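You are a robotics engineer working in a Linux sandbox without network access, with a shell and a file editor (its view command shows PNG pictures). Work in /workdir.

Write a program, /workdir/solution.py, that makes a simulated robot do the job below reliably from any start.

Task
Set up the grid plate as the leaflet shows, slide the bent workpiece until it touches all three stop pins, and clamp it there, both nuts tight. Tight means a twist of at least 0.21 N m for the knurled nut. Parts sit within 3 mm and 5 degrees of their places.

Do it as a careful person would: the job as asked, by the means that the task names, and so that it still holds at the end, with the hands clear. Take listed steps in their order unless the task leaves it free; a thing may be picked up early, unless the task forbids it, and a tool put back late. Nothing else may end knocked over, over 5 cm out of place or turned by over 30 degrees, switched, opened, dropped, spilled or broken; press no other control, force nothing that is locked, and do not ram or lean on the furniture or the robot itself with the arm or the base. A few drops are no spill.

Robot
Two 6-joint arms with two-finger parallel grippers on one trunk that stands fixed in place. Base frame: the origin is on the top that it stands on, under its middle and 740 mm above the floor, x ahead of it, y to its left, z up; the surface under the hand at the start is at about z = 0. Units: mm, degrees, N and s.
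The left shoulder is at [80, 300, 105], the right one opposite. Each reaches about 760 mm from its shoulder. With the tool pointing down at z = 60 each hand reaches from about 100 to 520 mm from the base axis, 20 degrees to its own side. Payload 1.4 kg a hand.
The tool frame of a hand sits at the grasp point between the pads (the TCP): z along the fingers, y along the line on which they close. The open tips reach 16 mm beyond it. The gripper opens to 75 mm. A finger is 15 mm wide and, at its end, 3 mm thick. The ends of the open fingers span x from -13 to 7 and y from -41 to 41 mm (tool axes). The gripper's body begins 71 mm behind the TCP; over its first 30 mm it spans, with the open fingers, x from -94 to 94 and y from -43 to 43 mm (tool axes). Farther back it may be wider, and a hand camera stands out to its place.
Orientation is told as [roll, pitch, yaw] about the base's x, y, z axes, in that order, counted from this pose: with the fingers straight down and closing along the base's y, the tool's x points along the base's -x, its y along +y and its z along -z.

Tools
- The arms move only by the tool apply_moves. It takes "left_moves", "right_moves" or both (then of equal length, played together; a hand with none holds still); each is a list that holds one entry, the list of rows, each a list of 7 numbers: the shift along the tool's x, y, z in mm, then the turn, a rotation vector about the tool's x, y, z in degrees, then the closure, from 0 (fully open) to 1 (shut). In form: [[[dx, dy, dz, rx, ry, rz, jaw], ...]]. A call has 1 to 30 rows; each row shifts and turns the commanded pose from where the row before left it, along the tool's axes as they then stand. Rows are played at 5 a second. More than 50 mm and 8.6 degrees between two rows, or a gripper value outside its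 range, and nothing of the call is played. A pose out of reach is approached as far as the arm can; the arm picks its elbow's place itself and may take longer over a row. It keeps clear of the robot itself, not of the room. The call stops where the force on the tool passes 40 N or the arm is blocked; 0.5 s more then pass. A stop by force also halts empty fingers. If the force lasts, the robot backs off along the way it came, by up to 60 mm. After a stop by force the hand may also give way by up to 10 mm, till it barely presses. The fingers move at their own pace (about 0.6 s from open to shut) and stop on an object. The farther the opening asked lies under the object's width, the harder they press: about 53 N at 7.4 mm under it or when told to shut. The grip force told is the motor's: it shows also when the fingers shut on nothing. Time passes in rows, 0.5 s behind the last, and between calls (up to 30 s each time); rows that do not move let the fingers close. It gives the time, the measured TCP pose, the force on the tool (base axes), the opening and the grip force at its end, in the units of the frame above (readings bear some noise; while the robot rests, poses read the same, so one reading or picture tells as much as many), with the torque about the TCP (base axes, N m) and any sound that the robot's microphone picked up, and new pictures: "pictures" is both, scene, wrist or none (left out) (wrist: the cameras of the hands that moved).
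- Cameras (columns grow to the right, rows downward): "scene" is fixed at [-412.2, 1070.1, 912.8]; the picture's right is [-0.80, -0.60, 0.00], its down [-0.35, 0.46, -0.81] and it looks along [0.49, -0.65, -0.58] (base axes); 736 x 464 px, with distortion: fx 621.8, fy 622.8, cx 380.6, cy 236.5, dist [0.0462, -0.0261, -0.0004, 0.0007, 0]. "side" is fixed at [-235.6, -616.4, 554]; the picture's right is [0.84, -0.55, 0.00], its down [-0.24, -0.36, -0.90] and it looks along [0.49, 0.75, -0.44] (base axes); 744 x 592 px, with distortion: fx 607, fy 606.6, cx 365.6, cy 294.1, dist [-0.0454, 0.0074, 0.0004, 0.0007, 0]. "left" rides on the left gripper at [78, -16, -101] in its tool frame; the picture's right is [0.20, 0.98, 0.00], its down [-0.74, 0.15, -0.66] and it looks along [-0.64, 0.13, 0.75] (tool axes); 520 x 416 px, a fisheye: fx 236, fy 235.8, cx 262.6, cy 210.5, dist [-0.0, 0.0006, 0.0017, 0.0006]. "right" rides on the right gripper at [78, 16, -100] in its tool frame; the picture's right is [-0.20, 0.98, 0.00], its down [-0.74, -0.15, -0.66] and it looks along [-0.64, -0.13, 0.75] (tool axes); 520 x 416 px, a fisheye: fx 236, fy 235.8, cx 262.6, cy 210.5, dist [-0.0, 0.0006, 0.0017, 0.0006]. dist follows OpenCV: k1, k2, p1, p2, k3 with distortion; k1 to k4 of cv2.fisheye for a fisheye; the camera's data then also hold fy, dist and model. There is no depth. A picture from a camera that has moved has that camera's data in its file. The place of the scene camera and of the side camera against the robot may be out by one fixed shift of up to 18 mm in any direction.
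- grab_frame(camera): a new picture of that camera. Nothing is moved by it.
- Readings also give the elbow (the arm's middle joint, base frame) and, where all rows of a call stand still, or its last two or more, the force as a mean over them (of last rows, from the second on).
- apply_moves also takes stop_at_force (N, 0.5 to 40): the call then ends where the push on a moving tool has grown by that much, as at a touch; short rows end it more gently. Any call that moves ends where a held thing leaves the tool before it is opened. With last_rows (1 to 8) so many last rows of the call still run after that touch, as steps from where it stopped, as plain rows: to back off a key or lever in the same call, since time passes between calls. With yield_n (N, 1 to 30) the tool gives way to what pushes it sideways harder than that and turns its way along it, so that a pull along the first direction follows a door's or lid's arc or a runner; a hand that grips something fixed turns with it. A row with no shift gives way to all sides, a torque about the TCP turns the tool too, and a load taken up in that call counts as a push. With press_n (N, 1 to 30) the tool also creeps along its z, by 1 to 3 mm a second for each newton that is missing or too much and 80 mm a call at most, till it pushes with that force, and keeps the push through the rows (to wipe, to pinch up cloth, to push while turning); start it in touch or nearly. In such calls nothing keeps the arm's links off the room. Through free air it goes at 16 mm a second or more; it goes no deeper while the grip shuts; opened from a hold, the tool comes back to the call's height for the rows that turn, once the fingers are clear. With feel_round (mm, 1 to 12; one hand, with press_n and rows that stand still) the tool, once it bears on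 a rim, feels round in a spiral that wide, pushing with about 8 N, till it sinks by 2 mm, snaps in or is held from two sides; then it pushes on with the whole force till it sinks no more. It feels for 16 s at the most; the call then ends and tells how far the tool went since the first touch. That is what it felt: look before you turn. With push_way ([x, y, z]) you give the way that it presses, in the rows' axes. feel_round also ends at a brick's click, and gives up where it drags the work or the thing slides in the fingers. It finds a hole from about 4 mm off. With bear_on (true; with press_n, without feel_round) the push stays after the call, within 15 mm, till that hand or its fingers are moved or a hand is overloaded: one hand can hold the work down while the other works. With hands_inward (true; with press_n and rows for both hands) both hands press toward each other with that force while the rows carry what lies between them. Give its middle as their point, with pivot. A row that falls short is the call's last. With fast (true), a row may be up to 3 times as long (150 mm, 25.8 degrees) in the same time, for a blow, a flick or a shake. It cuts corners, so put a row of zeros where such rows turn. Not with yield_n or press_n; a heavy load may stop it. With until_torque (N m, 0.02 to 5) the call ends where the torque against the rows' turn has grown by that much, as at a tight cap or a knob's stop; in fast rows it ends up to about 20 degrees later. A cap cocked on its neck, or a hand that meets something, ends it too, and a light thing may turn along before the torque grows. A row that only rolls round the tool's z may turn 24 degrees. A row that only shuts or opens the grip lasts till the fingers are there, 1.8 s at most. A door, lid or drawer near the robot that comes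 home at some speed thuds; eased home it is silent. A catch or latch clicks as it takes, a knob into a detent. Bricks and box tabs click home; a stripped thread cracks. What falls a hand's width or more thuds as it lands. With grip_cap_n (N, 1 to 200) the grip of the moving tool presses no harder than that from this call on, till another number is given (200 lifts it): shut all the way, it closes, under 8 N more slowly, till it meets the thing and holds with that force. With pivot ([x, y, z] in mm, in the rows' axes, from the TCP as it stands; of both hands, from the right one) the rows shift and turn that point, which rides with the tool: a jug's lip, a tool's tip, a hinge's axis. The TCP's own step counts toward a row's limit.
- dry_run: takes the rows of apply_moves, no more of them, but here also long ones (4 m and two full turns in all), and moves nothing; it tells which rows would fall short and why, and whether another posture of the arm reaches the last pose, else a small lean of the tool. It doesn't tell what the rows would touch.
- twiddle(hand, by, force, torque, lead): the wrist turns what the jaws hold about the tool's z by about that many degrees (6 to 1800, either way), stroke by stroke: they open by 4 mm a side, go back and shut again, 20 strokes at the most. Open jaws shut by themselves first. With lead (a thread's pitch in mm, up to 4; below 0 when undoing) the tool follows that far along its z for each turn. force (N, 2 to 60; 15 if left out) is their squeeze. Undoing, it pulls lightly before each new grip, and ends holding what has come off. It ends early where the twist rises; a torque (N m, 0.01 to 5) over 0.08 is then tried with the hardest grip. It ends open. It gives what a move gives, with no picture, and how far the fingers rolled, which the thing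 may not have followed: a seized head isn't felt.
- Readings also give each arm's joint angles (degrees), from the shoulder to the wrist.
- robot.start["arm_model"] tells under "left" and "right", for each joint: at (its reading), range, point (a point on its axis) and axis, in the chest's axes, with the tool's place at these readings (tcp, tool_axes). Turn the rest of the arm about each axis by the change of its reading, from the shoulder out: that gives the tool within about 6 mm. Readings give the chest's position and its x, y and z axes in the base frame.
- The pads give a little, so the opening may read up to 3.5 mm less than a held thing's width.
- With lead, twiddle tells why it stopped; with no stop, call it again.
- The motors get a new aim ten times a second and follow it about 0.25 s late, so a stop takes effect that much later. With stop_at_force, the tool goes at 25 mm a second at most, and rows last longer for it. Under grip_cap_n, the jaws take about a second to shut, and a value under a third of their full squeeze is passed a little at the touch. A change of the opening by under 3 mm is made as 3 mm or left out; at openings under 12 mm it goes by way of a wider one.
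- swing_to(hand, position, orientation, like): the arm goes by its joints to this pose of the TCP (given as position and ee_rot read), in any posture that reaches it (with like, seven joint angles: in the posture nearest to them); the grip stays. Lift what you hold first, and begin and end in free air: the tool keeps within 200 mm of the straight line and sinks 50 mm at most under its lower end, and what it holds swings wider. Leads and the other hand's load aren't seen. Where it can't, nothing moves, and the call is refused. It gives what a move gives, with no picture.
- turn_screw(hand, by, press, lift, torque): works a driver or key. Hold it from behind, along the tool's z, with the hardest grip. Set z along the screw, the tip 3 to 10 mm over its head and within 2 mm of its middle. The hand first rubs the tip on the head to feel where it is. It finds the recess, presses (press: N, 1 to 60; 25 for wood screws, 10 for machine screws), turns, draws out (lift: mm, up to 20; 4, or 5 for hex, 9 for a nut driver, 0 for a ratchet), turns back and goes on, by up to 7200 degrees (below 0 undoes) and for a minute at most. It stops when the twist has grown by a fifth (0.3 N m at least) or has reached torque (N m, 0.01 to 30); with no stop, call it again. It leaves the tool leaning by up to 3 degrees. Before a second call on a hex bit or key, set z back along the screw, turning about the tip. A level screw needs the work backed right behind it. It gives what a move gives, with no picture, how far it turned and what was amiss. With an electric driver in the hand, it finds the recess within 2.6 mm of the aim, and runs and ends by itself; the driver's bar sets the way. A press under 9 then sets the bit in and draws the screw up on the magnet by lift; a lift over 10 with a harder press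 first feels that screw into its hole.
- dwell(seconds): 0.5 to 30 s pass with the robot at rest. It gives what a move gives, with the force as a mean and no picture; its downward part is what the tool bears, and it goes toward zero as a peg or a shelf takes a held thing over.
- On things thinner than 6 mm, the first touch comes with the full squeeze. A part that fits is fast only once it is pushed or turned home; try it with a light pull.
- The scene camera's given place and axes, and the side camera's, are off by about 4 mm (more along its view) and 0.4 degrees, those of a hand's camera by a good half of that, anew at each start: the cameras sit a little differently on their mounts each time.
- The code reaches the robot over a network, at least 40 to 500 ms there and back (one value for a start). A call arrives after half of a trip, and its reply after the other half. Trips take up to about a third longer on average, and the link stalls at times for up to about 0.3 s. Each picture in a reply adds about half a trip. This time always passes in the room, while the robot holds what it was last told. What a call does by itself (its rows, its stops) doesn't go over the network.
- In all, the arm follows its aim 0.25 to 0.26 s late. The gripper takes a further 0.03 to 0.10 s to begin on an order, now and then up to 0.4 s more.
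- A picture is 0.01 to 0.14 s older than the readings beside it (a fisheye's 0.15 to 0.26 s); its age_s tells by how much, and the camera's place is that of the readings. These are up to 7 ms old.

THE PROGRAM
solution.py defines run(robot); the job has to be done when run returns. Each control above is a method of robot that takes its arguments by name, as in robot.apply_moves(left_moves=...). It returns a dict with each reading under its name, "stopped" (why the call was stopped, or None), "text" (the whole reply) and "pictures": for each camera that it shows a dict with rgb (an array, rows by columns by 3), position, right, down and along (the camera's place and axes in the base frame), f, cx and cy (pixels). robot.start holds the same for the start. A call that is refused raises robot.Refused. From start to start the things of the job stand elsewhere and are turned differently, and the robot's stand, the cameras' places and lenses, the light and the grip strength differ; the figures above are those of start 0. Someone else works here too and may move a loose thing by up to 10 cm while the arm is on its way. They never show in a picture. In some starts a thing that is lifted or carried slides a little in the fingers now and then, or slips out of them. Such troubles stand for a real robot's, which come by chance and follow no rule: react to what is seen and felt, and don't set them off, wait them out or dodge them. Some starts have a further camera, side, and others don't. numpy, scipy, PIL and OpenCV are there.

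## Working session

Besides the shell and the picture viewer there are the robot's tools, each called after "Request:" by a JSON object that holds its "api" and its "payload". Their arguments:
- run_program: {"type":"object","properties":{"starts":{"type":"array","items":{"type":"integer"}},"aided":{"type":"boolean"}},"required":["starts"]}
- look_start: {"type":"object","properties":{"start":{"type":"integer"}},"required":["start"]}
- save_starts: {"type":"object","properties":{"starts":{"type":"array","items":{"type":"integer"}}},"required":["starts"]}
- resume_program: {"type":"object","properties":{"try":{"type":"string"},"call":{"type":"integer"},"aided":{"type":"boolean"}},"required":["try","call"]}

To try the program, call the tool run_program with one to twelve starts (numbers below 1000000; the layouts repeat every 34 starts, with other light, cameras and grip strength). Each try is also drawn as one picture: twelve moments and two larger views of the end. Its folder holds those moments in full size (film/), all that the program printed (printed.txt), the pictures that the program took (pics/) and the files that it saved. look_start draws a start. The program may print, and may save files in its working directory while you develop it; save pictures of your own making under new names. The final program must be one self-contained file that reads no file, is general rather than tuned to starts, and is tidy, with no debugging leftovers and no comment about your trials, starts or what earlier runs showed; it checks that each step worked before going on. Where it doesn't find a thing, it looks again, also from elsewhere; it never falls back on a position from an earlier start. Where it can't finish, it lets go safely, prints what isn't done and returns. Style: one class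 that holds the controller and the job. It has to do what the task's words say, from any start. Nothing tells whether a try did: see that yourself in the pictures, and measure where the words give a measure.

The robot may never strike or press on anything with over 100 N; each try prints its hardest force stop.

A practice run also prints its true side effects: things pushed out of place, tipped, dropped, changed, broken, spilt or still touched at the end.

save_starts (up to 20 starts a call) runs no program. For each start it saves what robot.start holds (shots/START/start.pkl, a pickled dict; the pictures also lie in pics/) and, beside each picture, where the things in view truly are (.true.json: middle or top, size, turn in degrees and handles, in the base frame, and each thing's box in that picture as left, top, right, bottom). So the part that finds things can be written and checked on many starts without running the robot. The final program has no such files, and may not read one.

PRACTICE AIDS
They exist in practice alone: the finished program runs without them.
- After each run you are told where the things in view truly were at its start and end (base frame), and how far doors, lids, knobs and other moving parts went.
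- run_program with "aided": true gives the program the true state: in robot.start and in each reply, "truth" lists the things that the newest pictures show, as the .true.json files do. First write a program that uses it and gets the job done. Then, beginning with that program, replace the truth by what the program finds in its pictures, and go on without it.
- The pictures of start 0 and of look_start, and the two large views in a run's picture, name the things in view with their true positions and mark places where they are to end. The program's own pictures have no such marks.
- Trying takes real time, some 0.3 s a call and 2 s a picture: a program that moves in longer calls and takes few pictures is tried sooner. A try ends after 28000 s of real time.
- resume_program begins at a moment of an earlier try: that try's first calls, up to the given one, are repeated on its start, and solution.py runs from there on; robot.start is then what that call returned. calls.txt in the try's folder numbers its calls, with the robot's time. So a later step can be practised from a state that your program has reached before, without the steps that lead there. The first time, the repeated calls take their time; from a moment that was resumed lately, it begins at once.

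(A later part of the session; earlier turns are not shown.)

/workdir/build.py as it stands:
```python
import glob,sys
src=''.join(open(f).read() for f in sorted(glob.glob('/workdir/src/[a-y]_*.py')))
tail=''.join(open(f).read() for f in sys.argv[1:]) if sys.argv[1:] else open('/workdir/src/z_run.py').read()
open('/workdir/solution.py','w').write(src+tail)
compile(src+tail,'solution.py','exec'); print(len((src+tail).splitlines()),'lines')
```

```bash
cd /workdir && cat src/g_act.py
```

```text
    # ---- Close looks

    def unhidden(self, view, part=None):
        """A picture without what the parts hide. Given a part, all that stands in front of it is left out."""
        eye = view.camera[:3, 3]
        reach = np.inf if part is None else np.linalg.norm(middle(part) - eye)
        floor = 0 if part is None else place(part.at, part.kind.corners)[:, 2].min()
        before = [other for other in self.parts if other is not part and np.linalg.norm(middle(other) - eye) < reach]
        hidden = cover(view, [piece for other in before for piece in part_pieces(other) if piece[:, 2].max() > floor + 4], 2)
        if part is not None:
            walls = [shape for shape in self.rack + [self.plate_solid()] if middle(part)[2] < shape.at[2, 3] + shape.half[2]]
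            hidden |= shade_of(view, walls, reach)
        return masked(view, hidden)

    def refit(self, view, part, frame, spread, moves=()):
        """Corrects a part's pose from a picture, if it is about where it was taken to be, or where one of some moves
        in a frame would have put it."""
        view = self.unhidden(view, part)
        trials = [(part.at, reaches, 0) for reaches in (REACHES[-4:], REACHES[-6:], REACHES)]
        trials += [(frame @ move @ np.linalg.inv(frame) @ part.at, REACHES[-6:], 0.05 + 0.3 * abs(move[0, 2])) for move in moves]
        best, found = 0.7 if part.kind is WORKPIECE else 0.5, False
        for guess, reaches, handicap in trials:
            fit = fit_outline([view], part.kind, guess, frame, spread, reaches)
            merit = fit.quality - handicap - 0.008 * bool(moves) * np.sum((fit.change[:6] / spread) ** 2)
            if merit > max(best + 0.02, 0.68 * bool(handicap)):
                best, found, part.at = merit, True, fit.at
            if best > 0.83:
                break
        return found

    def refit_resting(self, view, part, spread):
        return self.refit(view, part, pose(position=middle(part)), resting_spread(part, spread))

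    def refit_held(self, view, part):
        """Finds where a part lies in the fingers; it may have slid down or swivelled."""
        tool = self.tool(view.arm)
        part.at = tool @ part.grip
        slips = [pose(turn(Y, angle), -slide * tool[2, :3] * (X + Z)) for angle in (0, 15, -15, 30, -30) for slide in range(0, 25, 6)]
        self.refit(view, part, tool, [2.5, 0.5, 1.5, 1.5, 3, 1.5], slips[1:])
        part.grip = np.linalg.inv(tool) @ part.at

    def plate_in(self, view):
        """The plate's pose as one picture has it, which cancels what is left of the arm's errors there.
        If much is left, the picture is also used for the calibration."""
        fix = find_holes(self.unhidden(view), np.linalg.inv(self.plate) @ view.camera, 0.6)
        if fix is None:
            return self.plate
        seen = np.linalg.inv(fix.camera) @ pose(position=HOLE_DEPTH_SEEN * Z)
        if len(fix.holes) > 6 and np.linalg.norm((view.camera @ seen - self.plate)[:3, 3]) > 4.5:
            self.add_sighting(view, fix)
        return view.camera @ seen

    def identify(self, views, part):
        """The kinds and poses that fit near pictures of a part, best first, with scores up to 1."""
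        open_views, out = [self.unhidden(view, part) for view in views], []
        bare = [self.bare(view, part) for view in open_views]
        steel = part.kind is WORKPIECE

        def rated(guess, used, spread):
            frame = pose(position=middle(guess))
            fit = fit_outline(open_views[used], guess.kind, guess.at, frame, spread, REACHES if steel else (7, 5, 3, 2, 2))
            coloured = match(bare[used], guess.kind, place(fit.at, guess.kind.middle), [fit.at], 1)[0][0]
            return fit.quality if steel else 0.6 * fit.quality + 0.4 * coloured, fit.at

        for leaning in (False, True):
            ranked = list(self.explain(bare, alike(part.kind), middle(part), leaning))
            standing = distinct([guess for guess in ranked if guess.at[2, 2] > 0.99], 180, 2)
            guesses = list(dict.fromkeys(distinct(ranked, 35, 4) + standing))
            if steel:
                around = dots((-20, 0, 20), (-20, 0, 20)) if leaning else dots([0], [0])
                guesses += [new_part(WORKPIECE, part.at @ pose(turn(Z, yaw), at), 0) for at in around for yaw in (0, 14, -14)]
            for guess in guesses:
                if leans(guess):
                    guess.at = rated(guess, slice(None), [4, 4, 4, 10, 10, 10])[1]
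                fits = [rated(guess, slice(k, k + 1), resting_spread(guess, 4 + 4 * steel)) for k in range(len(views))]
                unlikely = 0.05 * leans(guess) + 0.05 * (guess.at[2, 2] < -0.9 and guess.kind is not PAD)
                at = fits[0][1] if leans(guess) else grounded(views[0], guess, fits[0][1])
                if guess.kind is NUT and abs(at[2, 2]) > 0.99:
                    at = way_up(views[0], guess, at)
                out.append(new_part(guess.kind, at, np.mean([score for score, _ in fits]) - unlikely))
            out.sort(key=lambda guess: -guess.score)
            if out and out[0].score > (0.8 if steel else 0.7):
                break
        return distinct(out, 20, 2)

    def inspect(self, part):
        """Looks at a resting part from near by and follows it if it was moved. It is forgotten if it is not found."""
        for _ in range(3):
            views, guesses, least = [], [], {"black": 0.52, "steel": 0.7}.get(part.kind.colour, 0.4)
            for slant in (12, 36) if part.kind is WORKPIECE else (36, 64):
                view = self.look_from(slant, middle(part), (160, 200, 260, 340), views)
                if view is None:
                    break
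                views.append(view)
                guesses = self.identify(views, part)
                scores = [guess.score for guess in guesses] + [0, 0]
                if scores[0] < 0.25 or scores[0] > max(0.62, least + 0.1, scores[1] + 0.11) and not leans(guesses[0]):
                    break
            if guesses and guesses[0].score > least:
                part.kind, part.at, part.score = guesses[0].kind, guesses[0].at, guesses[0].score
                self.map_around(views, middle(part))
                return True
            moved = self.recognise(views, [part.kind], cells_near(middle(part), 150), part) if views else []
            moved = [guess for guess in moved if guess.score > 0.25 and np.linalg.norm(middle(guess) - middle(part)) > 8]
            if not moved:
                break
            part.kind, part.at = moved[0].kind, moved[0].at
        self.forget(part)
        return False

    def on_plate(self, at):
        return gap(self.plate_solid(), at[None, :3, 3] * (X + Y))[0] < 0

    def forget(self, part):
        self.parts.remove(part)
        self.missed[part.kind] = middle(part) * (X + Y)

    def survey(self):
        """Pictures of the whole bench from both hands."""
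        views = []
        for arm in self.arms:
            self.set_jaw(arm, 75, 0)
            views += [self.look(arm) for q in SURVEY if self.travel(arm, mirrored(arm.side, q) + arm.errors[:6])]
        return views

    def take_stock(self, views):
        """Maps the bench anew, with all the loose parts on it."""
        self.parts = [part for part in self.parts if part.home]
        self.map_bench(views)
        self.parts += self.recognise(views, KINDS)
        self.map_clutter()

    def candidates(self, kind):
        """Things that may be loose parts of a kind: one just fallen, known ones, ones near where it was lost, ones anywhere."""
        def known():
            loose = [part for part in self.parts if not part.home and part.kind in alike(kind)]
            return sorted(loose, key=lambda part: (part.tries + (part.kind is not kind), not self.on_plate(part.at), -part.score))

        def around(point, distances, looks):
            views = []
            for _ in range(looks):
                views += filter(None, [self.look_from(10, point, distances, views)])
                for part in self.recognise(views, [kind], cells_near(point, 260))[:3] if views else ():
                    self.parts.append(part)
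                    yield part

        if self.fallen:
            self.fallen = False
            yield from around(self.missed[kind], (250, 320), 2)
        yield from known()
        if kind in self.missed:
            yield from around(self.missed[kind], (250, 320), 3)
        self.take_stock([self.develop(view) for view in self.survey()])
        yield from known()
        for _, point, _ in islands(opened(self.ground & ~self.clear & ~self.known, 4)):
            yield from around(point, (200, 280), 1)
        for point in dots((160, 420, 660), (0, 280, -280, 560, -560)):
            yield from around(point, (280, 360), 1)

    # ---- Handling

    def attempt(self, action, part, step):
        """Does a planned step. If it fails, steps like it count as costlier from then on."""
        if step and not action(part, step):
            step.arm.failures.append(step.tool)
            return False
        return bool(step)

    def grasp(self, part, step):
        """Shuts the fingers on a part. Tells whether they have it."""
        arm, kind = step.arm, part.kind
        self.set_jaw(arm, step.width + JAW_ROOM, 0)
        if not self.travel(arm, self.solve(arm, hover(step.tool))):
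            return False
        before = part.at
        if not self.refit_resting(self.develop(self.look(arm)), part, 1.5):
            return False
        tool = part.at @ np.linalg.inv(before) @ step.tool
        if np.linalg.norm((tool - step.tool)[:3, 3]) > 8:
            return False
        if not self.glide(arm, tool @ pose(position=-4 * Z), 9):
            self.settle(arm, tool, within=0.9, tries=3)
        if np.linalg.norm((self.tool(arm) - tool)[:3, 3]) > 6.5:
            self.glide(arm, hover(self.tool(arm)), 8)
            return False
        self.set_jaw(arm, 0, 4)
        if not self.holds(arm, kind) and (arm.width < 4 or kind is WORKPIECE):
            self.let_go(arm, step.width)
            return False
        part.grip, part.source, arm.held = np.linalg.inv(self.tool(arm)) @ part.at, tool, part
        if self.holds(arm, kind) and step.squares:
            part.grip = squared(kind, part.grip)
        return True

    def holds(self, arm, kind):
        """Whether the fingers stand as they do with a part squarely between them."""
        return abs(arm.width + 1.2 - kind.width) < 2.6 and arm.width > EMPTY

    def unhand(self, arm):
        if arm.held:
            arm.held.at = self.tool(arm) @ arm.held.grip
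            arm.held.grip = arm.held = None

    def let_go(self, arm, width=0):
        """Opens the fingers beyond a width, or beyond where they stand, and backs away."""
        self.unhand(arm)
        self.set_jaw(arm, max(width, arm.width + 1) + JAW_ROOM - 4, 3)
        self.glide(arm, hover(self.tool(arm)), 8)

    def tool_for(self, part, at, near):
        """The tool's pose, closest to a given one, that holds a part at a pose."""
        spin = 0
        if part.kind.closing is None:
            local = np.linalg.inv(at) @ near @ part.grip
            spin = np.degrees(np.arctan2(local[1, 0] - local[0, 1], local[0, 0] + local[1, 1]))
        return at @ pose(turn(Z, spin)) @ np.linalg.inv(part.grip)

    def put(self, part, step):
        """Carries the part in the hand to a stop and sets it down, still held. Tells whether that worked."""
        arm, stop, grip = step.arm, step.stop, part.grip
        arrived = self.travel(arm, self.solve(arm, shifted(step.tool, stop.rise * Z)))
        if not arrived:
            self.glide(arm, shifted(self.tool(arm), 30 * Z), 5)
        view = self.develop(self.look(arm))
        at = stop.at if stop.name is None else self.plate_in(view) @ np.linalg.inv(self.plate) @ stop.at
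        self.refit_held(view, part)
        tool = self.tool_for(part, at, step.tool)
        if not arrived or twist(part.kind, grip, part.grip) > 5 or np.linalg.norm((tool - step.tool)[:3, 3]) > 7:
            return False
        if not self.reachable(arm, self.solve(arm, shifted(tool, np.outer((0, stop.rise), Z))), 0).all():
            return False
        if self.sunk(part.kind, stop.at):
            return self.seat(arm, part, tool, self.sunk(part.kind, stop.at))
        self.settle(arm, shifted(tool, (stop.rise - 8) * Z), part.kind.middle @ part.grip[:3, :3].T + part.grip[:3, 3], 1.5, 2)
        return not (self.glide(arm, shifted(tool, 3 * Z), 5) or self.glide(arm, shifted(tool, -2 * Z), 2, False))

    def seat(self, arm, part, tool, depth):
        """Lowers a held part into its hole or over its stud. While it bears on the rim, it is tried farther and farther aside,
        mostly along the camera's line of sight, where the pictures tell least. If it bears too early, it hangs lower.
        A strap is not pushed home, as its nose would drag the workpiece."""
        along = turn(Z, heading(tool[:3, 3] - (tool @ arm.mount)[:3, 3]))
        rim, floor = tool[2, 3] + depth, tool[2, 3] + THREAD_LENGTH * (part.kind is NUT)
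        tries, spacing, push = (22, 0.8, -2) if part.kind is STRAP else (10, 1.5, 3)
        for k in range(tries):
            aim = shifted(tool, along @ (turn(Z, 137.5 * k)[:, 0] * spacing * np.sqrt(k) * [1.25, 0.8, 0]))
            self.glide(arm, shifted(aim, (depth + 5) * Z), 6)
            self.settle(arm, shifted(aim, (depth + 3) * Z), part.grip[:3, 3], 0.5, 2 if k else 4)
            aim[2, 3] = max(self.tool(arm)[2, 3], rim + 3) - 15
            if self.glide(arm, aim, 3, False) or not self.holds(arm, part.kind):
                break
            here = self.tool(arm)
            if here[2, 3] < max(rim - 6, (rim + floor) / 2):
                self.glide(arm, shifted(here, (floor - push - here[2, 3]) * Z), 3, False)
                return True
            if here[2, 3] > rim + 4.5:
                part.grip = shifted(part.grip, (rim - here[2, 3]) * here[2, :3] * (X + Z))
                break
        self.glide(arm, shifted(self.tool(arm), (max(rim - self.tool(arm)[2, 3], 0) + LIFT + 4) * Z), 5)
        return False

    def dropped(self, arm):
        """Whether the part has left the fingers. Then it is lost till it is found again."""
        part = arm.held
        if arm.width > EMPTY:
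            return False
        self.let_go(arm)
        self.forget(part)
        self.fallen = True
        return True

    def set_aside(self, arm):
        """Leaves the part in the hand at a free place near by, from a little above it if the fingers are in the way,
        or else where it was taken."""
        part, here = arm.held, self.tool(arm)[:3, 3]
        near = sorted(self.relays(part), key=lambda stop: np.linalg.norm(stop.at[:3, 3] - here) + 30 * stop.cost)
        stops = (self.stop(part.kind, shifted(stop.at, height * Z), name=stop.name) for height in (0, 5, 16)
                 for stop in near if height < PEG_LENGTH or not stop.name)
        for _, step in zip(range(4), filter(None, (self.plan(part, stop, arm, False) for stop in stops))):
            if self.attempt(self.put, part, step):
                return self.let_go(arm)
            if self.dropped(arm):
                return None
        self.travel(arm, self.solve(arm, shifted(part.source, 60 * Z)))
        lowest = place(self.tool(arm) @ part.grip, part.kind.corners)[:, 2].min()
        self.glide(arm, shifted(self.tool(arm), -lowest * Z), 4, False, stop_at_force=25)
        return self.let_go(arm)

    def carry(self, part, goal):
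        """Takes a part to a goal, or to a place from which it can be taken better. Tells whether it is at the goal."""
        take = self.plan(part, goal) or (self.plan_far(part) if part.kind is WORKPIECE else self.plan_pinch(part))
        if not self.attempt(self.grasp, part, take):
            part.tries += 1
            return False
        arm = take.arm
        self.glide(arm, shifted(self.tool(arm), (take.stop.rise + 3) * Z), 5)
        for _ in range(4):
            step = take.squares and self.holds(arm, part.kind) and self.plan(part, goal, arm)
            if self.attempt(self.put, part, step):
                self.let_go(arm)
                return step.stop is goal
            if self.dropped(arm):
                return False
        self.set_aside(arm)
        return False
```

```bash
cd /workdir && cat src/h_job.py src/z_run.py; cat dev_log.py dev_run.py; cat st.sh lg.sh
```

```text
    # ---- The job

    def get_bearings(self):
        """Calibrates both arms on the plate, maps the bench and finds the parts."""
        raised = [(arm, mirrored(arm.side, SURVEY[0])) for arm in self.arms]
        rows = max(len(self.sweep(arm, [q])) for arm, q in raised)
        self.play([(arm, self.sweep(arm, [q], rows)) for arm, q in raised])
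        views = self.survey()
        for arm in self.arms:
            self.learn_camera(arm, [view for view in views if view.arm is arm])
        unused = [self.develop(view) for view in views]
        for _ in range(2):
            unused = [view for view in unused if not self.sight_plate(view)]
        if self.plate is None:
            raise Unfinished("the grid plate was not found")
        self.map_bench([view for view in self.rebased(views) if view.arm.sightings])
        self.map_clutter(BIN_HEIGHT)
        for arm in self.arms[::-1]:
            for _ in range(4 if arm.sightings else 7):
                been = np.array([sighting.q for sighting in arm.sightings] + [view.q for view in views if view.arm is arm][len(SURVEY):] + [arm.q])

                def rate(sight, q):
                    novelty = np.linalg.norm((q[:, None] - been) * [1, 1.5, 1.5, 1, 1, 0.4], axis=2).min(1)
                    return 4 * np.maximum(0, sight[:, 2] + 0.8) + np.abs(q[:, 4]) / 40 - novelty / 30

                view = self.look_at(arm, self.plate[:3, 3], (230, 300, 380), rate)
                if view is not None:
                    views.append(view)
                    self.sight_plate(view)
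        self.take_stock(self.rebased(views))

    def rebased(self, views):
        for view in views:
            view.camera = self.camera(view.arm, view.q, view.slack)
        return views

    def offset(self, part, at, view):
        """How far a picture shows a part from a pose: shift and turn. None if it does not show it there."""
        part.at = at
        turning = 1 if part.kind.closing is None else 5
        if not self.refit(view, part, pose(position=middle(part)), [2, 2, 2, 1.5, 1.5, turning]):
            return None
        return as_change(np.linalg.inv(at) @ part.at)

    def sits(self, part, at):
        """Whether a part that was just let go is seen at its place, by the hand as it stands or else from elsewhere."""
        views = [self.develop(self.look(self.busy))]
        while views[-1] is not None:
            off = self.offset(part, self.plate_in(views[-1]) @ at, views[-1])
            if off is not None and (np.abs(off) < ([9, 9, 4, 4, 4, 8] if part.kind is WORKPIECE else [3, 3, 3, 4, 4, 3])).all():
                part.at = self.plate @ at @ nudge(off * [1, 1, 0, 0, 0, 1] * (part.kind.closing is not None))
                return True
            if len(views) == 3:
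                break
            views.append(self.look_from(35, place(self.plate @ at, part.kind.middle), (160, 220), views))
        return False

    def install(self, entry):
        """Brings a part to its place in the fixture."""
        kind = entry.kind
        at = shifted(entry.at, OFF_THE_PINS * (kind is WORKPIECE))
        rests = shifted(at, THREAD_LENGTH * Z * (kind is NUT))
        for _ in range(20):
            part = next((part for part in self.candidates(kind) if self.inspect(part) and part.kind is kind), None)
            if part is None:
                raise Unfinished(f"no loose {kind.name} was found")
            if self.carry(part, self.stop(kind, self.plate @ at, name=entry.hole)) and self.sits(part, rests):
                part.home = entry
                return part
        raise Unfinished(f"the {kind.name} could not be put at {entry.hole}")

    def gaps(self, piece, view):
        """The workpiece's gaps to the three pins. None unless the picture shows both it and the plate's holes."""
        at, plate = np.linalg.inv(self.plate) @ piece.at, self.plate_in(view)
        off = None if plate is self.plate else self.offset(piece, plate @ at, view)
        piece.at = self.plate @ at @ nudge(np.zeros(6) if off is None else off)
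        pins = [GRID[entry.hole] + 16 * Z for entry in FIXTURE if entry.kind is PIN]
        return None if off is None else gap(part_solids(piece)[0], place(self.plate, np.array(pins))) - PIN.width / 2

    def touches(self, piece):
        """Whether the workpiece is seen at all three pins. A narrow gap has to show in two pictures to count."""
        views, widest = [], []
        for slant in (0, 20, 20, 30):
            view = self.look_from(slant, place(self.plate, np.array([-15.0, -5, 17])), (205, 260), views)
            gaps = view and self.gaps(piece, view)
            views += filter(None, [view])
            widest += [] if gaps is None else [gaps.max()]
            if len(widest) == 2 or widest and not TOUCH < widest[0] < 2:
                break
        return min(widest, default=np.inf) < TOUCH

    def slide(self, piece):
        """Slides the workpiece by its flange against the side pins and along them to the end pin, rocks it home,
        and gives it a last push with one finger."""
        goal = self.stop(WORKPIECE, self.plate @ piece.home.at, name=piece.home.hole)
        for _ in range(5):
            step = self.plan(piece, goal, relay=False)
            if self.attempt(self.grasp, piece, step):
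                arm, axes, view = step.arm, self.plate[:3, :3], self.develop(self.look(step.arm))
                plate = self.plate_in(view)
                self.refit_held(view, piece)
                home = self.tool_for(piece, plate @ piece.home.at, step.tool)
                home[2, 3] = self.tool(arm)[2, 3]
                away = (self.tool(arm) - home)[:3, 3] @ axes[:, 0]

                def push(x, y, yaw=0.0):
                    self.glide(arm, pose(turn(Z, yaw) @ home[:3, :3], home[:3, 3] + axes @ [x, y, 0]), 1.5, False)

                for aim in ((away, 6), (away, 2), (-5, 2), (-4, 8, 1.5), (-4, 8, -1.5), (-4, 8)):
                    push(*aim)
                self.unhand(arm)
                self.set_jaw(arm, 12, 3)
                push(-3, 12)
                self.glide(arm, home, 2)
                self.glide(arm, hover(self.tool(arm)), 8)
            if self.touches(piece):
                return
        raise Unfinished("the workpiece does not touch all three pins")

    def free_turn(self, arm, nut, ask):
        """The widest run of headings, falling, through which an upright hand can turn a nut.
        It keeps well off the robot's body, or comes as near as the robot allows when asked."""
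        yaws = np.arange(180, -180, -7.5)
        q = self.solve(arm, self.on_nut(nut.at, yaws, 0))
        free = self.reachable(arm, q, 5) & self.reachable(arm, self.solve(arm, self.on_nut(nut.at, yaws, HOVER)), 3)
        _, beside, body = self.clearance(arm, np.where(free[:, None], q, WORK_POSE), NUT.hand, self.obstacles(nut))
        run = longest_run(free & (beside > 2) & (body > (BODY_HIT if ask else BODY_CLEAR)))
        if ask and len(run) > 1:
            run = run[longest_run(np.r_[np.concatenate([self.permitted(arm, q[half]) for half in np.array_split(run, 2)]), False])]
        return yaws[run[:1]] - 7.5 * np.arange(min(len(run), 30))

    def on_nut(self, at, yaws, height):
        return at @ pose(turn(Z, yaws) @ DOWN, np.multiply.outer(20 + height + 0 * yaws, Z))

    def reach_nut(self, nut, end):
        """Brings open fingers round a nut at one end of their stroke. Gives the arm, the nut's lowest pose,
        the stroke's headings and the nut's height."""
        for ask in (False, True):
            choices = [(arm, self.free_turn(arm, nut, ask)) for arm in self.arms]
            arm, yaws = max(choices, key=lambda choice: len(choice[1]) + 0.5 * (choice[0] is self.busy))
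            if len(yaws) > 14:
                break
        self.set_jaw(arm, NUT.width + JAW_ROOM - 4, 0)
        if len(yaws) < 5 or not self.travel(arm, self.solve(arm, self.on_nut(nut.at, yaws[end], HOVER))):
            raise Unfinished(f"no hand can turn the nut at {nut.home.hole}")
        at = self.plate_in(self.develop(self.look(arm))) @ nut.home.at
        height = max(nut.at[2, 3] - (self.plate @ nut.home.at)[2, 3], 0)
        self.glide(arm, self.on_nut(at, yaws[end], height), 7)
        return arm, at, yaws, height

    def loosen(self, nut):
        arm, at, yaws, height = self.reach_nut(nut, -1)
        self.set_jaw(arm, 0, 3)
        self.play([(arm, self.solve(arm, self.on_nut(at, yaws[::-1], height)))], False)
        self.let_go(arm, NUT.width)

    def tighten(self, nut):
        """Runs a nut down its stud, stroke by stroke, and twists it tight. Tells whether it took the twist."""
        arm, at, yaws, height = self.reach_nut(nut, 0)
        tight, fall = False, THREAD_PITCH * (yaws[0] - yaws) / 360
        for _ in range(int(1.6 * THREAD_LENGTH / fall[-1])):
            self.set_jaw(arm, 0, 3)
            if not self.holds(arm, NUT):
                break
            ring = self.solve(arm, self.on_nut(at, yaws[1:], height - 0.8 - fall[1:]))
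            tight = self.play([(arm, ring)], False, until_torque=0.25) and self.twist_tight(arm, at, height, yaws[-1])
            if tight:
                break
            height = max(height - fall[-1], 0)
            self.set_jaw(arm, NUT.width + JAW_ROOM - 4, 2)
            back = yaws[:np.abs((self.yaw_on(arm, at) - yaws + 180) % 360 - 180).argmin() + 1][::-1]
            self.play([(arm, self.solve(arm, self.on_nut(at, np.r_[back[1::2], yaws[0]], height)))], fast=True)
        self.let_go(arm, NUT.width)
        nut.at = shifted(self.plate @ nut.home.at, (0 if tight else height) * Z)
        return bool(tight)

    def yaw_on(self, arm, at):
        return heading((np.linalg.inv(at) @ self.tool(arm))[:3, :3] @ -X)

    def twist_tight(self, arm, at, height, last):
        """Twists on in small steps till the wrist trails far enough, then eases off. False if the nut still runs."""
        yaw, lags = self.yaw_on(arm, at), [0]
        for turned in np.arange(2, min((yaw - last) % 360 + 4, 40), 1.5):
            self.play([(arm, self.solve(arm, self.on_nut(at, np.array([yaw - turned]), height - 0.8)))], False)
            lags.append(arm.q[5] - arm.aim[5])
            if lags[-1] > TIGHT_LAG:
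                break
        self.play([(arm, [self.joints(arm)])], False)
        return lags[-1] > TIGHT_LAG or len(lags) > 12 and min(lags[-8:]) > LEAST_LAG

    def clamp(self, nut):
        """Tightens a nut and sees that it is down on its strap."""
        for _ in range(3):
            if self.tighten(nut) and self.sits(nut, nut.home.at):
                return
        raise Unfinished(f"the nut at {nut.home.hole} is not tight")

    def work(self):
        self.get_bearings()
        for part in [part for part in self.parts if self.on_plate(part.at)]:
            self.inspect(part)
        for entry in FIXTURE:
            part = self.install(entry)
            if entry.kind is WORKPIECE:
                piece = part
                self.slide(piece)
        nuts = [part for part in self.parts if part.home and part.kind is NUT]
        for _ in range(3):
            if not self.touches(piece):
                self.slide(piece)
            for nut in nuts + nuts[:1]:
                self.clamp(nut)
            if self.touches(piece):
                return
            for nut in nuts:
                self.loosen(nut)
        raise Unfinished("the workpiece leaves its pins as it is clamped")

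    def run(self):
        try:
            self.work()
            print("The workpiece is clamped against its three pins and both nuts are tight.")
        except (Unfinished, self.robot.Refused) as trouble:
            left = [f"{entry.kind.name} at {entry.hole}" for entry in FIXTURE if entry not in [part.home for part in self.parts]]
            print(f"Not done: {trouble}. Not in place: {', '.join(left) or 'nothing'}. The workpiece is not clamped.")
        for arm in self.arms:
            if arm.held:
                self.set_aside(arm)
        for arm in sorted(self.arms, key=lambda arm: arm is not self.busy):
            self.park(arm)


def run(robot):
    Fixturer(robot).run()

# ---- dev logging
import pickle,time
np.set_printoptions(suppress=True,linewidth=200,precision=1)
LOG=open('log.txt','w'); F=None; VIEWS=[]
def log(*a): print(f"{getattr(F,'reply',{}).get('t',0):.0f}s #{CALLS[0]}",*a,file=LOG,flush=True)
CALLS=[0]; CAP=[2300]
class Spy:
    def __init__(s,r): s.r=r; s.start=r.start; s.Refused=r.Refused
    def __getattr__(s,n):
        def call(**k):
            if getattr(F,'reply',{}).get('t',0)>CAP[0]: raise TimeoutError('time cap')
            CALLS[0]+=1; out=getattr(s.r,n)(**k)
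            if out.get('stopped') or n not in('apply_moves','grab_frame','dry_run') or 'sound' in out['text'] or n!='dry_run' and 'short' in out['text']: log(n,'|',' '.join(l for l in out['text'].splitlines() if not l.startswith(('left_','right_','chest','t:')))[:600])
            return out
        return call
def wrap(name,after):
    old=getattr(Fixturer,name)
    def new(self,*a,**k):
        t=time.process_time(); r=old(self,*a,**k); after(self,r,time.process_time()-t,*a,**k); return r
    setattr(Fixturer,name,new)
def _look(f,v,dt,arm):
    v.n=len(VIEWS); v.t=getattr(f,'reply',{}).get('t',0)
    VIEWS.append(dict(hand=arm.name,rgb=cv2.imencode('.png',v.rgb)[1],q=v.q,slack=v.slack,width=v.width,lens=v.lens,others=[q for _,q in v.others],fits=[],errors=arm.errors,plate=f.plate,t=v.t))
wrap('look',_look)
_fo=fit_outline
def fit_outline(views,kind,at,frame,spread,reaches):
    r=_fo(views,kind,at,frame,spread,reaches); v=views[0]
    if hasattr(v,'n'):
        VIEWS[v.n]['fits'].append((kind.name,at,r.at,r.quality,v.camera)); reaches[0]==7 or log(f'  fit v{v.n} {kind.name} q={r.quality:.2f}',r.change,'at',place(r.at,kind.middle))
    return r
wrap('plan',lambda f,r,dt,part,goal,holder=None,relay=True: (r or relay or not holder) and log('plan',part.kind.name,'held' if holder else '',r and f"{r.arm.name} cost {r.cost:.1f} stop {r.stop.name} {r.stop.at[:3,3]} axis {r.stop.at[:3,2]} toolz {r.tool[:3,2]} q {f.solve(r.arm,r.tool).round()} skew {np.degrees(np.arcsin(min(1,abs(r.tool[:3,1]@r.stop.at[:3,2 if part.kind.closing is None else 1 if part.kind is STRAP else 0])))):.0f}",'barred',[len(a.barred) for a in f.arms],f'{dt:.1f}cpu'))
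wrap('grasp',lambda f,r,dt,part,step: log('grasp',r,'w',step.arm.width,part.grip is not None and part.grip[:3,3]))
wrap('plate_in',lambda f,r,dt,v: log('  plate_in',r is not f.plate and as_change(np.linalg.inv(f.plate)@r)))
def _glide(f,r,dt,arm,goal,*a,**k):
    if PECK and a[:1]==(3,) and len(PECK[-1])%2: PECK[-1].append(f.tool(arm))
    if arm.held or r: log('  glide',r or '',f.tool(arm)[:3,3]-goal[:3,3],'F',arm.force,'w',arm.width)
wrap('glide',_glide)
wrap('settle',lambda f,r,dt,arm,goal,*a,**k: (PECK and PECK[-1].append(f.tool(arm)),log('  settle',r,f.tool(arm)[:3,3]-goal[:3,3])))
wrap('go',lambda f,r,dt,arm,goal: r or log('GO FAILED',arm.name,goal,f.joints(arm)))
def desc(g): return f"{g.kind.name} {g.score:.2f} {middle(g)} t{np.degrees(np.arccos(np.clip(g.at[2,2],-1,1))):.0f} y{heading(g.at[:3,0]):.0f}"
wrap('identify',lambda f,r,dt,views,part: log(' identify',[v.n for v in views],' | '.join(map(desc,r)),f'{dt:.1f}cpu'))
wrap('recognise',lambda f,r,dt,views,*a: log(' recognise',[v.n for v in views],' | '.join(map(desc,r)),f'{dt:.1f}cpu'))
wrap('inspect',lambda f,r,dt,part: r or log('INSPECT FAILED',desc(part)))
wrap('put',lambda f,r,dt,part,step: log('put' if r else 'PUT FAILED',step.stop.name,'grip',part.grip[:3,3]))
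wrap('plan_pinch',lambda f,r,dt,part: log('PINCH',part.kind.name,r and f"{r.arm.name} cost {r.cost:.1f} w {r.width} toolz {r.tool[:3,2]} y {r.tool[:3,1]} q {f.solve(r.arm,r.tool).round()}",f'{dt:.1f}cpu'))
wrap('set_aside',lambda f,r,dt,arm: log('ASIDE',f.tool(arm)[:3,3]))
PECK=[]
_seat=Fixturer.seat
def seat(f,arm,part,tool,depth):
    PECK.append([]); r=_seat(f,arm,part,tool,depth); P=np.array(PECK.pop()); ax=turn(Z,heading(tool[:3,3]-(tool@arm.mount)[:3,3]))
    tip=lambda t:(place(t,part.grip[:3,3])-place(tool,part.grip[:3,3]))@ax
    log('SEAT' if r else 'SEAT FAILED',part.kind.name,len(P)//2,f'lean {np.degrees(np.arccos(-tool[2,2])):.0f}',' '.join(f'({tip(a)[0]:.1f},{tip(a)[1]:.1f}>{tip(b)[2]-depth:.1f})' for a,b in zip(P[0::2],P[1::2]))); return r
Fixturer.seat=seat
wrap('plan_far',lambda f,r,dt,p: log('FAR',r and f"{r.arm.name} cost {r.cost:.1f} at {place(np.linalg.inv(p.at),r.tool[:3,3])} toolz {r.tool[:3,2]} y {r.tool[:3,1]@p.at[:3,:3]} q {f.solve(r.arm,r.tool).round()}",f'{dt:.1f}cpu'))
wrap('dropped',lambda f,r,dt,arm: r and log('DROPPED',f.tool(arm)[:3,3]))
wrap('offset',lambda f,r,dt,part,at,v: log('  offset',v.n,r))
wrap('sits',lambda f,r,dt,part,at: log('sits' if r else 'SITS FAILED',part.kind.name))
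wrap('gaps',lambda f,r,dt,part,v: log('gaps',v.n,r is not None and r.round(2).tolist()))
wrap('free_turn',lambda f,r,dt,arm,nut,ask: log('free_turn',arm.name,r[:1],len(r)))
TW=[]
wrap('play',lambda f,r,dt,paths,*a,**k: TW.append((paths[0][0].q[5]-paths[0][0].aim[5],f.reply[paths[0][0].name+'_wrist_torque'][2])))
_tt=Fixturer.twist_tight
def twist_tight(f,arm,at,h,last):
    del TW[:-1]; r=_tt(f,arm,at,h,last); log('twist_tight',r,f'h {h:.1f}',' '.join(f'{a:.1f}/{b:.2f}' for a,b in TW)); return r
Fixturer.twist_tight=twist_tight
wrap('tighten',lambda f,r,dt,nut: log('tighten' if r else 'TIGHTEN FAILED'))
wrap('install',lambda f,r,dt,e: log('=== installed',e.kind.name,e.hole))
wrap('get_bearings',lambda f,r,dt: log('plate',f.plate[:3,3],heading(f.plate[:3,0]),[len(a.sightings) for a in f.arms],len(f.leaflet),len(f.rack),f'{dt:.0f}cpu'))
def dump(f):
    pickle.dump(f.robot.start,open('start.pkl','wb')); pickle.dump(VIEWS,open('views.pkl','wb'))
    pickle.dump([vars(s) for s in f.furniture],open('furn.pkl','wb'))
    pickle.dump(dict(plate=f.plate,arms=[(a.errors,a.mount,getattr(a,'gains',None)) for a in f.arms]),open('cal.pkl','wb'))
def run(robot):
    global F
    F=f=Fixturer(Spy(robot)); t=time.process_time()
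    try: f.run()
    except Exception:
        import traceback; log('CRASH',traceback.format_exc()); print('CRASH',traceback.format_exc()[-300:])
    finally:
        dump(f); import resource; log('END cpu',round(time.process_time()-t),'rss',resource.getrusage(0).ru_maxrss//1024,'views',len(VIEWS))
#!/bin/bash
# st.sh RUNPREFIX : short event list of each start
for d in runs/$1_start*; do echo "--- $d"; grep -E "FAIL|DROP|PINCH|ASIDE|FAR|UNDO|gaps|END|CRASH|Error|out of reach|force on the tool|thud|crack|=== inst" $d/log.txt | sed 's/  */ /g; s/\[ /[/g; s/ toolz.*//; s/apply_moves | //' | cut -c1-110 | awk '{if($3=="==="){printf "[%s %s %s] ",$1,$5,$6} else {print ""; printf "%s",$0" "}}' | head -${N:-30}; echo; done
#!/bin/bash
# lg.sh RUN from_s to_s [exclude]   (only the best fit of each call is shown)
awk -v a="$2" -v b="$3" '{t=$1+0} t>=a&&t<=b' runs/$1/log.txt | grep -v "${4:-plate_in\|  glide  \|settle\|held None}" | sed 's/  */ /g; s/\[ /[/g; s/ \]/]/g; s/[0-9.]*cpu//; s/ barred \[0, 0\]//' | awk '$3=="fit"{q=substr($6,3)+0; if(v!=$2&&l!=""){print l; l=""} if(l==""||q>bq){bq=q;l=$0}; v=$2; next} {if(l!=""&&$3!="identify")print l; l=""; print} END{if(l!="")print l}' | cut -c1-${W:-170}
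```

```bash
cd /workdir && python build.py && for n in 100 120 125 130 140; do echo $n $(awk -v n=$n 'length>n' solution.py | wc -l); done; python lint.py | grep -v "unused local"; which black autopep8 yapf ruff flake8 pyflakes; cat dev_edit.py; cat tmp/t_black.py; python build.py dev_log.py dev_run.py
```

```text
2136 lines
100 305
120 63
125 29
130 10
140 1
2136 lines; longest 147
def sub(path,old,new):
    path='/workdir/src/'+path+'.py' if '.' not in path else path
    s=open(path).read(); assert s.count(old)==1,(path,s.count(old),old); open(path,'w').write(s.replace(old,new))
def method(path,name,new):
    """replace a method or function by name"""
    import re
    path='/workdir/src/'+path+'.py'; s=open(path).read()
    m=re.search(r'^( *)def '+name+r'\(.*?(?=^\1(?:def |# ----)|^(?!\1)\S|\Z)' if re.search(r'^    def '+name+r'\(',s,re.M) else r'^()def '+name+r'\(.*?(?=^\S)|^def '+name+r'\(.*',s,re.S|re.M)
    old=m.group(0); tail=old[len(old.rstrip('\n')):]
    open(path,'w').write(s[:m.start()]+(new.strip('\n')+tail if new else '')+s[m.end():])
exec(open('/workdir/dev_off.py').read())
import os
mode=sys.argv[1]
_t=tint
def tint(view,colour):
    if colour in view.tints or mode=='old' or colour not in('black','mat'): return _t(view,colour)
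    red, blue = view.hue[..., 0], view.hue[..., 1]
    plain = ramp(np.hypot(red - MAT_HUE[0], blue - MAT_HUE[1]), 0.12, 0.24) * ramp(np.hypot(red, blue), 0.34, 0.24)
    shade = cv2.GaussianBlur(view.light, (0, 0), 0.7) - view.mat_light
    if colour=='black': r=np.maximum(plain * ramp(shade, 0.5, 0.2), ramp(shade, -0.55, -0.9) * ramp(np.hypot(red, blue)+.3*np.minimum(shade+1,0), 0.5, 0.35))
    else: r=cv2.erode((view.mat&((shade>-1.3)|(mode=='a'))).view(np.uint8), np.ones((2, 2)))
    view.tints[colour]=r.astype(np.float32); return view.tints[colour]
runs=[os.path.basename(r) for r in sorted(glob.glob('runs/03[4-8]_start*')) if os.path.exists(r+'/views.pkl')]
for run in runs:
    f,L,get=logged(run); t0=[k for k,d in enumerate(L) if d['fits']][0]; V=[get(k) for k in range(t0)]
    f.map_bench(V); found=f.recognise(V,[NUT]); s=int(run.split('start')[1])
    T=[t for t in all_truth(s) if t['name'] in('spacer sleeve','knurled nut')]; out=[]; used=set()
    for t in T:
        d,k=min([(np.linalg.norm(middle(g)[:2]-t['centre'][:2]),k) for k,g in enumerate(found)],default=(99,0))
        if d>22: out.append('MISS '); continue
        used.add(k); out.append(f"{found[k].score:.2f}{' ' if found[k].kind.name==SHORT[t['name']] else '*'}")
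    print(run,' '.join(out),'|',' '.join(f'{g.score:.2f}' for k,g in enumerate(found) if k not in used),'| notclear',int((f.ground&~f.clear&~f.known).sum()),flush=True)
2213 lineswhich: no black in (/usr/local/sbin:/usr/local/bin:/usr/sbin:/usr/bin:/sbin:/bin)
which: no autopep8 in (/usr/local/sbin:/usr/local/bin:/usr/sbin:/usr/bin:/sbin:/bin)
which: no yapf in (/usr/local/sbin:/usr/local/bin:/usr/sbin:/usr/bin:/sbin:/bin)
which: no ruff in (/usr/local/sbin:/usr/local/bin:/usr/sbin:/usr/bin:/sbin:/bin)
which: no flake8 in (/usr/local/sbin:/usr/local/bin:/usr/sbin:/usr/bin:/sbin:/bin)
which: no pyflakes in (/usr/local/sbin:/usr/local/bin:/usr/sbin:/usr/bin:/sbin:/bin)
```

Request:
{"api": "run_program", "payload": {"starts": [211,228,245,262,279,296]}}

```text
start 211: the program ran to its end; ended at 1186 s after 536 calls; force stops 0; side effects: none; picture: runs/041_start211/film.png
truly, at the start (base frame, mm): rest pad middle [413.0, 243.0, 15.0], turned 163.0 degrees; rest pad middle [58.0, -68.0, 15.0], turned 149.0 degrees; rest pad middle [348.0, 420.0, 15.0], turned 0.0 degrees; stop pin middle [161.0, 112.0, 28.0], turned -40.0 degrees; stop pin middle [431.0, -71.0, 28.0], turned 74.0 degrees; stop pin middle [429.0, 86.0, 28.0], turned 124.0 degrees; bent steel workpiece middle [264.0, -356.0, 17.0], turned 135.0 degrees; spacer sleeve middle [134.0, 58.0, 9.0], turned 165.0 degrees; clamp strap middle [456.0, -389.0, 5.0], turned -12.0 degrees; spacer sleeve middle [145.0, -492.0, 9.0], turned 159.0 degrees; clamp strap middle [-20.0, -212.0, 5.0], turned 59.0 degrees; knurled nut middle [118.0, -149.0, 9.0], turned -124.0 degrees; knurled nut middle [57.0, -458.0, 9.0], turned 180.0 degrees; leaflet middle [590.0, -119.0, 133.0], turned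 -91.0 degrees; rubber mallet middle [630.0, 370.0, 29.0], turned -82.0 degrees; parts bin middle [590.0, -570.0, 63.0], turned -87.0 degrees
truly, at the end (base frame, mm): rest pad middle [220.0, -70.0, 23.0], turned -29.0 degrees; rest pad middle [260.0, -30.0, 23.0], turned -165.0 degrees; stop pin middle [301.0, -110.0, 36.0], turned -85.0 degrees; stop pin middle [260.0, 11.0, 36.0], turned 103.0 degrees; stop pin middle [301.0, -30.0, 36.0], turned 123.0 degrees; bent steel workpiece middle [248.0, -67.0, 54.0], turned -90.0 degrees; spacer sleeve middle [180.0, -30.0, 31.0], turned 15.0 degrees; clamp strap middle [197.0, -109.0, 44.0], turned -90.0 degrees; spacer sleeve middle [180.0, -110.0, 31.0], turned -143.0 degrees; clamp strap middle [197.0, -30.0, 44.0], turned -91.0 degrees; knurled nut middle [180.0, -30.0, 58.0], turned 60.0 degrees; knurled nut middle [180.0, -110.0, 58.0], turned -40.0 degrees; parts bin middle [590.0, -570.0, 63.0], turned -87.0 degrees
The workpiece is clamped against its three pins and both nuts are tight.

start 228: the program ran to its end; ended at 1321 s after 635 calls; force stops 0; side effects: none; picture: runs/041_start228/film.png
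truly, at the start (base frame, mm): rest pad middle [273.0, 246.0, 15.0], turned 114.0 degrees; rest pad middle [453.0, -68.0, 15.0], turned -14.0 degrees; rest pad middle [417.0, 54.0, 15.0], turned -102.0 degrees; stop pin middle [217.0, 247.0, 28.0], turned 47.0 degrees; stop pin middle [167.0, 7.0, 28.0], turned -176.0 degrees; stop pin middle [503.0, 55.0, 28.0], turned 107.0 degrees; bent steel workpiece middle [455.0, -468.0, 17.0], turned -72.0 degrees; spacer sleeve middle [80.0, -492.0, 9.0], turned 108.0 degrees; clamp strap middle [295.0, -618.0, 5.0], turned 57.0 degrees; spacer sleeve middle [147.0, -98.0, 9.0], turned 128.0 degrees; clamp strap middle [111.0, -378.0, 5.0], turned -5.0 degrees; knurled nut middle [275.0, -540.0, 9.0], turned 135.0 degrees; knurled nut middle [147.0, -239.0, 9.0], turned -155.0 degrees; leaflet middle [646.0, -238.0, 133.0], turned -90.0 degrees; rubber mallet middle [680.0, 220.0, 29.0], turned -82.0 degrees
truly, at the end (base frame, mm): rest pad middle [310.0, -180.0, 23.0], turned 24.0 degrees; rest pad middle [270.0, -220.0, 23.0], turned -29.0 degrees; rest pad middle [310.0, -260.0, 23.0], turned -132.0 degrees; stop pin middle [351.0, -180.0, 36.0], turned -55.0 degrees; stop pin middle [351.0, -260.0, 36.0], turned 124.0 degrees; stop pin middle [310.0, -140.0, 36.0], turned 78.0 degrees; bent steel workpiece middle [298.0, -218.0, 54.0], turned -90.0 degrees; spacer sleeve middle [230.0, -180.0, 31.0], turned -178.0 degrees; clamp strap middle [246.0, -181.0, 44.0], turned -90.0 degrees; spacer sleeve middle [230.0, -260.0, 31.0], turned 67.0 degrees; clamp strap middle [246.0, -260.0, 44.0], turned -90.0 degrees; knurled nut middle [230.0, -260.0, 58.0], turned 156.0 degrees; knurled nut middle [230.0, -180.0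, 58.0], turned -176.0 degrees
The workpiece is clamped against its three pins and both nuts are tight.

start 245: the program ran to its end; ended at 1409 s after 623 calls; force stops 0; side effects: none; picture: runs/041_start245/film.png
truly, at the start (base frame, mm): rest pad middle [413.0, 243.0, 15.0], turned 163.0 degrees; rest pad middle [58.0, -68.0, 15.0], turned 149.0 degrees; rest pad middle [348.0, 420.0, 15.0], turned 0.0 degrees; stop pin middle [161.0, 112.0, 28.0], turned -40.0 degrees; stop pin middle [431.0, -71.0, 28.0], turned 74.0 degrees; stop pin middle [429.0, 86.0, 28.0], turned 124.0 degrees; bent steel workpiece middle [264.0, -356.0, 17.0], turned 135.0 degrees; spacer sleeve middle [134.0, 58.0, 9.0], turned 165.0 degrees; clamp strap middle [456.0, -389.0, 5.0], turned -12.0 degrees; spacer sleeve middle [145.0, -492.0, 9.0], turned 159.0 degrees; clamp strap middle [-20.0, -212.0, 5.0], turned 59.0 degrees; knurled nut middle [118.0, -149.0, 9.0], turned -124.0 degrees; knurled nut middle [57.0, -458.0, 9.0], turned 180.0 degrees; leaflet middle [590.0, -119.0, 133.0], turned -91.0 degrees; rubber mallet middle [630.0, 370.0, 29.0], turned -82.0 degrees; parts bin middle [590.0, -570.0, 63.0], turned -87.0 degrees
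truly, at the end (base frame, mm): rest pad middle [220.0, -70.0, 23.0], turned -35.0 degrees; rest pad middle [260.0, -30.0, 23.0], turned -164.0 degrees; rest pad middle [260.0, -110.0, 23.0], turned -90.0 degrees; stop pin middle [260.0, 10.0, 36.0], turned -39.0 degrees; stop pin middle [300.0, -110.0, 36.0], turned 57.0 degrees; stop pin middle [300.0, -30.0, 36.0], turned 124.0 degrees; bent steel workpiece middle [248.0, -68.0, 54.0], turned -90.0 degrees; spacer sleeve middle [179.0, -30.0, 31.0], turned 0.0 degrees; clamp strap middle [196.0, -110.0, 44.0], turned -91.0 degrees; spacer sleeve middle [180.0, -109.0, 31.0], turned -141.0 degrees; clamp strap middle [196.0, -30.0, 44.0], turned -90.0 degrees; knurled nut middle [180.0, -30.0, 58.0], turned 55.0 degrees; knurled nut middle [180.0, -110.0, 58.0], turned -120.0 degrees; parts bin middle [590.0, -570.0, 63.0], turned -87.0 degrees
The workpiece is clamped against its three pins and both nuts are tight.

start 262: the program ran to its end; ended at 1139 s after 594 calls; force stops 0; side effects: none; picture: runs/041_start262/film.png
truly, at the start (base frame, mm): rest pad middle [273.0, 246.0, 15.0], turned 114.0 degrees; rest pad middle [453.0, -68.0, 15.0], turned -14.0 degrees; rest pad middle [417.0, 54.0, 15.0], turned -102.0 degrees; stop pin middle [217.0, 247.0, 28.0], turned 47.0 degrees; stop pin middle [167.0, 7.0, 28.0], turned -176.0 degrees; stop pin middle [503.0, 55.0, 28.0], turned 107.0 degrees; bent steel workpiece middle [455.0, -468.0, 17.0], turned -72.0 degrees; spacer sleeve middle [80.0, -492.0, 9.0], turned 108.0 degrees; clamp strap middle [295.0, -618.0, 5.0], turned 57.0 degrees; spacer sleeve middle [147.0, -98.0, 9.0], turned 128.0 degrees; clamp strap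 middle [111.0, -378.0, 5.0], turned -5.0 degrees; knurled nut middle [275.0, -540.0, 9.0], turned 135.0 degrees; knurled nut middle [147.0, -239.0, 9.0], turned -155.0 degrees; leaflet middle [646.0, -238.0, 133.0], turned -90.0 degrees; rubber mallet middle [680.0, 220.0, 29.0], turned -82.0 degrees
truly, at the end (base frame, mm): rest pad middle [310.0, -180.0, 23.0], turned 145.0 degrees; rest pad middle [310.0, -260.0, 23.0], turned -28.0 degrees; rest pad middle [270.0, -220.0, 23.0], turned 68.0 degrees; stop pin middle [351.0, -260.0, 36.0], turned 29.0 degrees; stop pin middle [351.0, -180.0, 36.0], turned 124.0 degrees; stop pin middle [310.0, -139.0, 36.0], turned 79.0 degrees; bent steel workpiece middle [298.0, -217.0, 54.0], turned -90.0 degrees; spacer sleeve middle [230.0, -259.0, 31.0], turned -163.0 degrees; clamp strap middle [246.0, -179.0, 44.0], turned -90.0 degrees; spacer sleeve middle [230.0, -179.0, 31.0], turned 68.0 degrees; clamp strap middle [247.0, -260.0, 44.0], turned -90.0 degrees; knurled nut middle [230.0, -260.0, 58.0], turned 155.0 degrees; knurled nut middle [230.0, -180.0, 58.0], turned -169.0 degrees
The workpiece is clamped against its three pins and both nuts are tight.

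start 279: the program ran to its end; ended at 1213 s after 536 calls; force stops 0; side effects: none; picture: runs/041_start279/film.png
truly, at the start (base frame, mm): rest pad middle [413.0, 243.0, 15.0], turned 163.0 degrees; rest pad middle [58.0, -68.0, 15.0], turned 149.0 degrees; rest pad middle [348.0, 420.0, 15.0], turned 0.0 degrees; stop pin middle [161.0, 112.0, 28.0], turned -40.0 degrees; stop pin middle [431.0, -71.0, 28.0], turned 74.0 degrees; stop pin middle [429.0, 86.0, 28.0], turned 124.0 degrees; bent steel workpiece middle [264.0, -356.0, 17.0], turned 135.0 degrees; spacer sleeve middle [134.0, 58.0, 9.0], turned 165.0 degrees; clamp strap middle [456.0, -389.0, 5.0], turned -12.0 degrees; spacer sleeve middle [145.0, -492.0, 9.0], turned 159.0 degrees; clamp strap middle [-20.0, -212.0, 5.0], turned 59.0 degrees; knurled nut middle [118.0, -149.0, 9.0], turned -124.0 degrees; knurled nut middle [57.0, -458.0, 9.0], turned 180.0 degrees; leaflet middle [590.0, -119.0, 133.0], turned -91.0 degrees; rubber mallet middle [630.0, 370.0, 29.0], turned -82.0 degrees; parts bin middle [590.0, -570.0, 63.0], turned -87.0 degrees
truly, at the end (base frame, mm): rest pad middle [220.0, -70.0, 23.0], turned -19.0 degrees; rest pad middle [260.0, -110.0, 23.0], turned 149.0 degrees; stop pin middle [301.0, -110.0, 36.0], turned -84.0 degrees; stop pin middle [301.0, -30.0, 36.0], turned 77.0 degrees; stop pin middle [260.0, 10.0, 36.0], turned 95.0 degrees; bent steel workpiece middle [248.0, -68.0, 54.0], turned -90.0 degrees; spacer sleeve middle [179.0, -30.0, 31.0], turned 15.0 degrees; clamp strap middle [197.0, -111.0, 44.0], turned -90.0 degrees; spacer sleeve middle [180.0, -110.0, 31.0], turned -142.0 degrees; clamp strap middle [197.0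, -30.0, 44.0], turned -90.0 degrees; knurled nut middle [180.0, -30.0, 58.0], turned 63.0 degrees; knurled nut middle [180.0, -110.0, 58.0], turned 20.0 degrees; parts bin middle [590.0, -570.0, 63.0], turned -87.0 degrees
The workpiece is clamped against its three pins and both nuts are tight.

start 296: the program ran to its end; ended at 755 s after 525 calls; force stops 0; side effects: none; picture: runs/041_start296/film.png
truly, at the start (base frame, mm): rest pad middle [273.0, 246.0, 15.0], turned 114.0 degrees; rest pad middle [453.0, -68.0, 15.0], turned -14.0 degrees; rest pad middle [417.0, 54.0, 15.0], turned -102.0 degrees; stop pin middle [217.0, 247.0, 28.0], turned 47.0 degrees; stop pin middle [167.0, 7.0, 28.0], turned -176.0 degrees; stop pin middle [503.0, 55.0, 28.0], turned 107.0 degrees; bent steel workpiece middle [455.0, -468.0, 17.0], turned -72.0 degrees; spacer sleeve middle [80.0, -492.0, 9.0], turned 108.0 degrees; clamp strap middle [295.0, -618.0, 5.0], turned 57.0 degrees; spacer sleeve middle [147.0, -98.0, 9.0], turned 128.0 degrees; clamp strap middle [111.0, -378.0, 5.0], turned -5.0 degrees; knurled nut middle [275.0, -540.0, 9.0], turned 135.0 degrees; knurled nut middle [147.0, -239.0, 9.0], turned -155.0 degrees; leaflet middle [646.0, -238.0, 133.0], turned -90.0 degrees; rubber mallet middle [680.0, 220.0, 29.0], turned -82.0 degrees
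truly, at the end (base frame, mm): rest pad middle [310.0, -180.0, 23.0], turned 144.0 degrees; rest pad middle [270.0, -220.0, 23.0], turned -28.0 degrees; rest pad middle [310.0, -260.0, 23.0], turned -132.0 degrees; stop pin middle [350.0, -260.0, 36.0], turned -11.0 degrees; stop pin middle [351.0, -180.0, 36.0], turned 123.0 degrees; stop pin middle [310.0, -140.0, 36.0], turned 79.0 degrees; bent steel workpiece middle [298.0, -217.0, 54.0], turned -91.0 degrees; spacer sleeve middle [230.0, -260.0, 31.0], turned -179.0 degrees; clamp strap middle [247.0, -180.0, 44.0], turned -90.0 degrees; spacer sleeve middle [230.0, -179.0, 31.0], turned 68.0 degrees; clamp strap middle [111.0, -378.0, 5.0], turned -5.0 degrees; knurled nut middle [275.0, -540.0, 9.0], turned 135.0 degrees; knurled nut middle [147.0, -239.0, 9.0], turned -155.0 degrees
Not done: the strap could not be put at E1. Not in place: strap at E1, nut at C1, nut at E1. The workpiece is not clamped.
```

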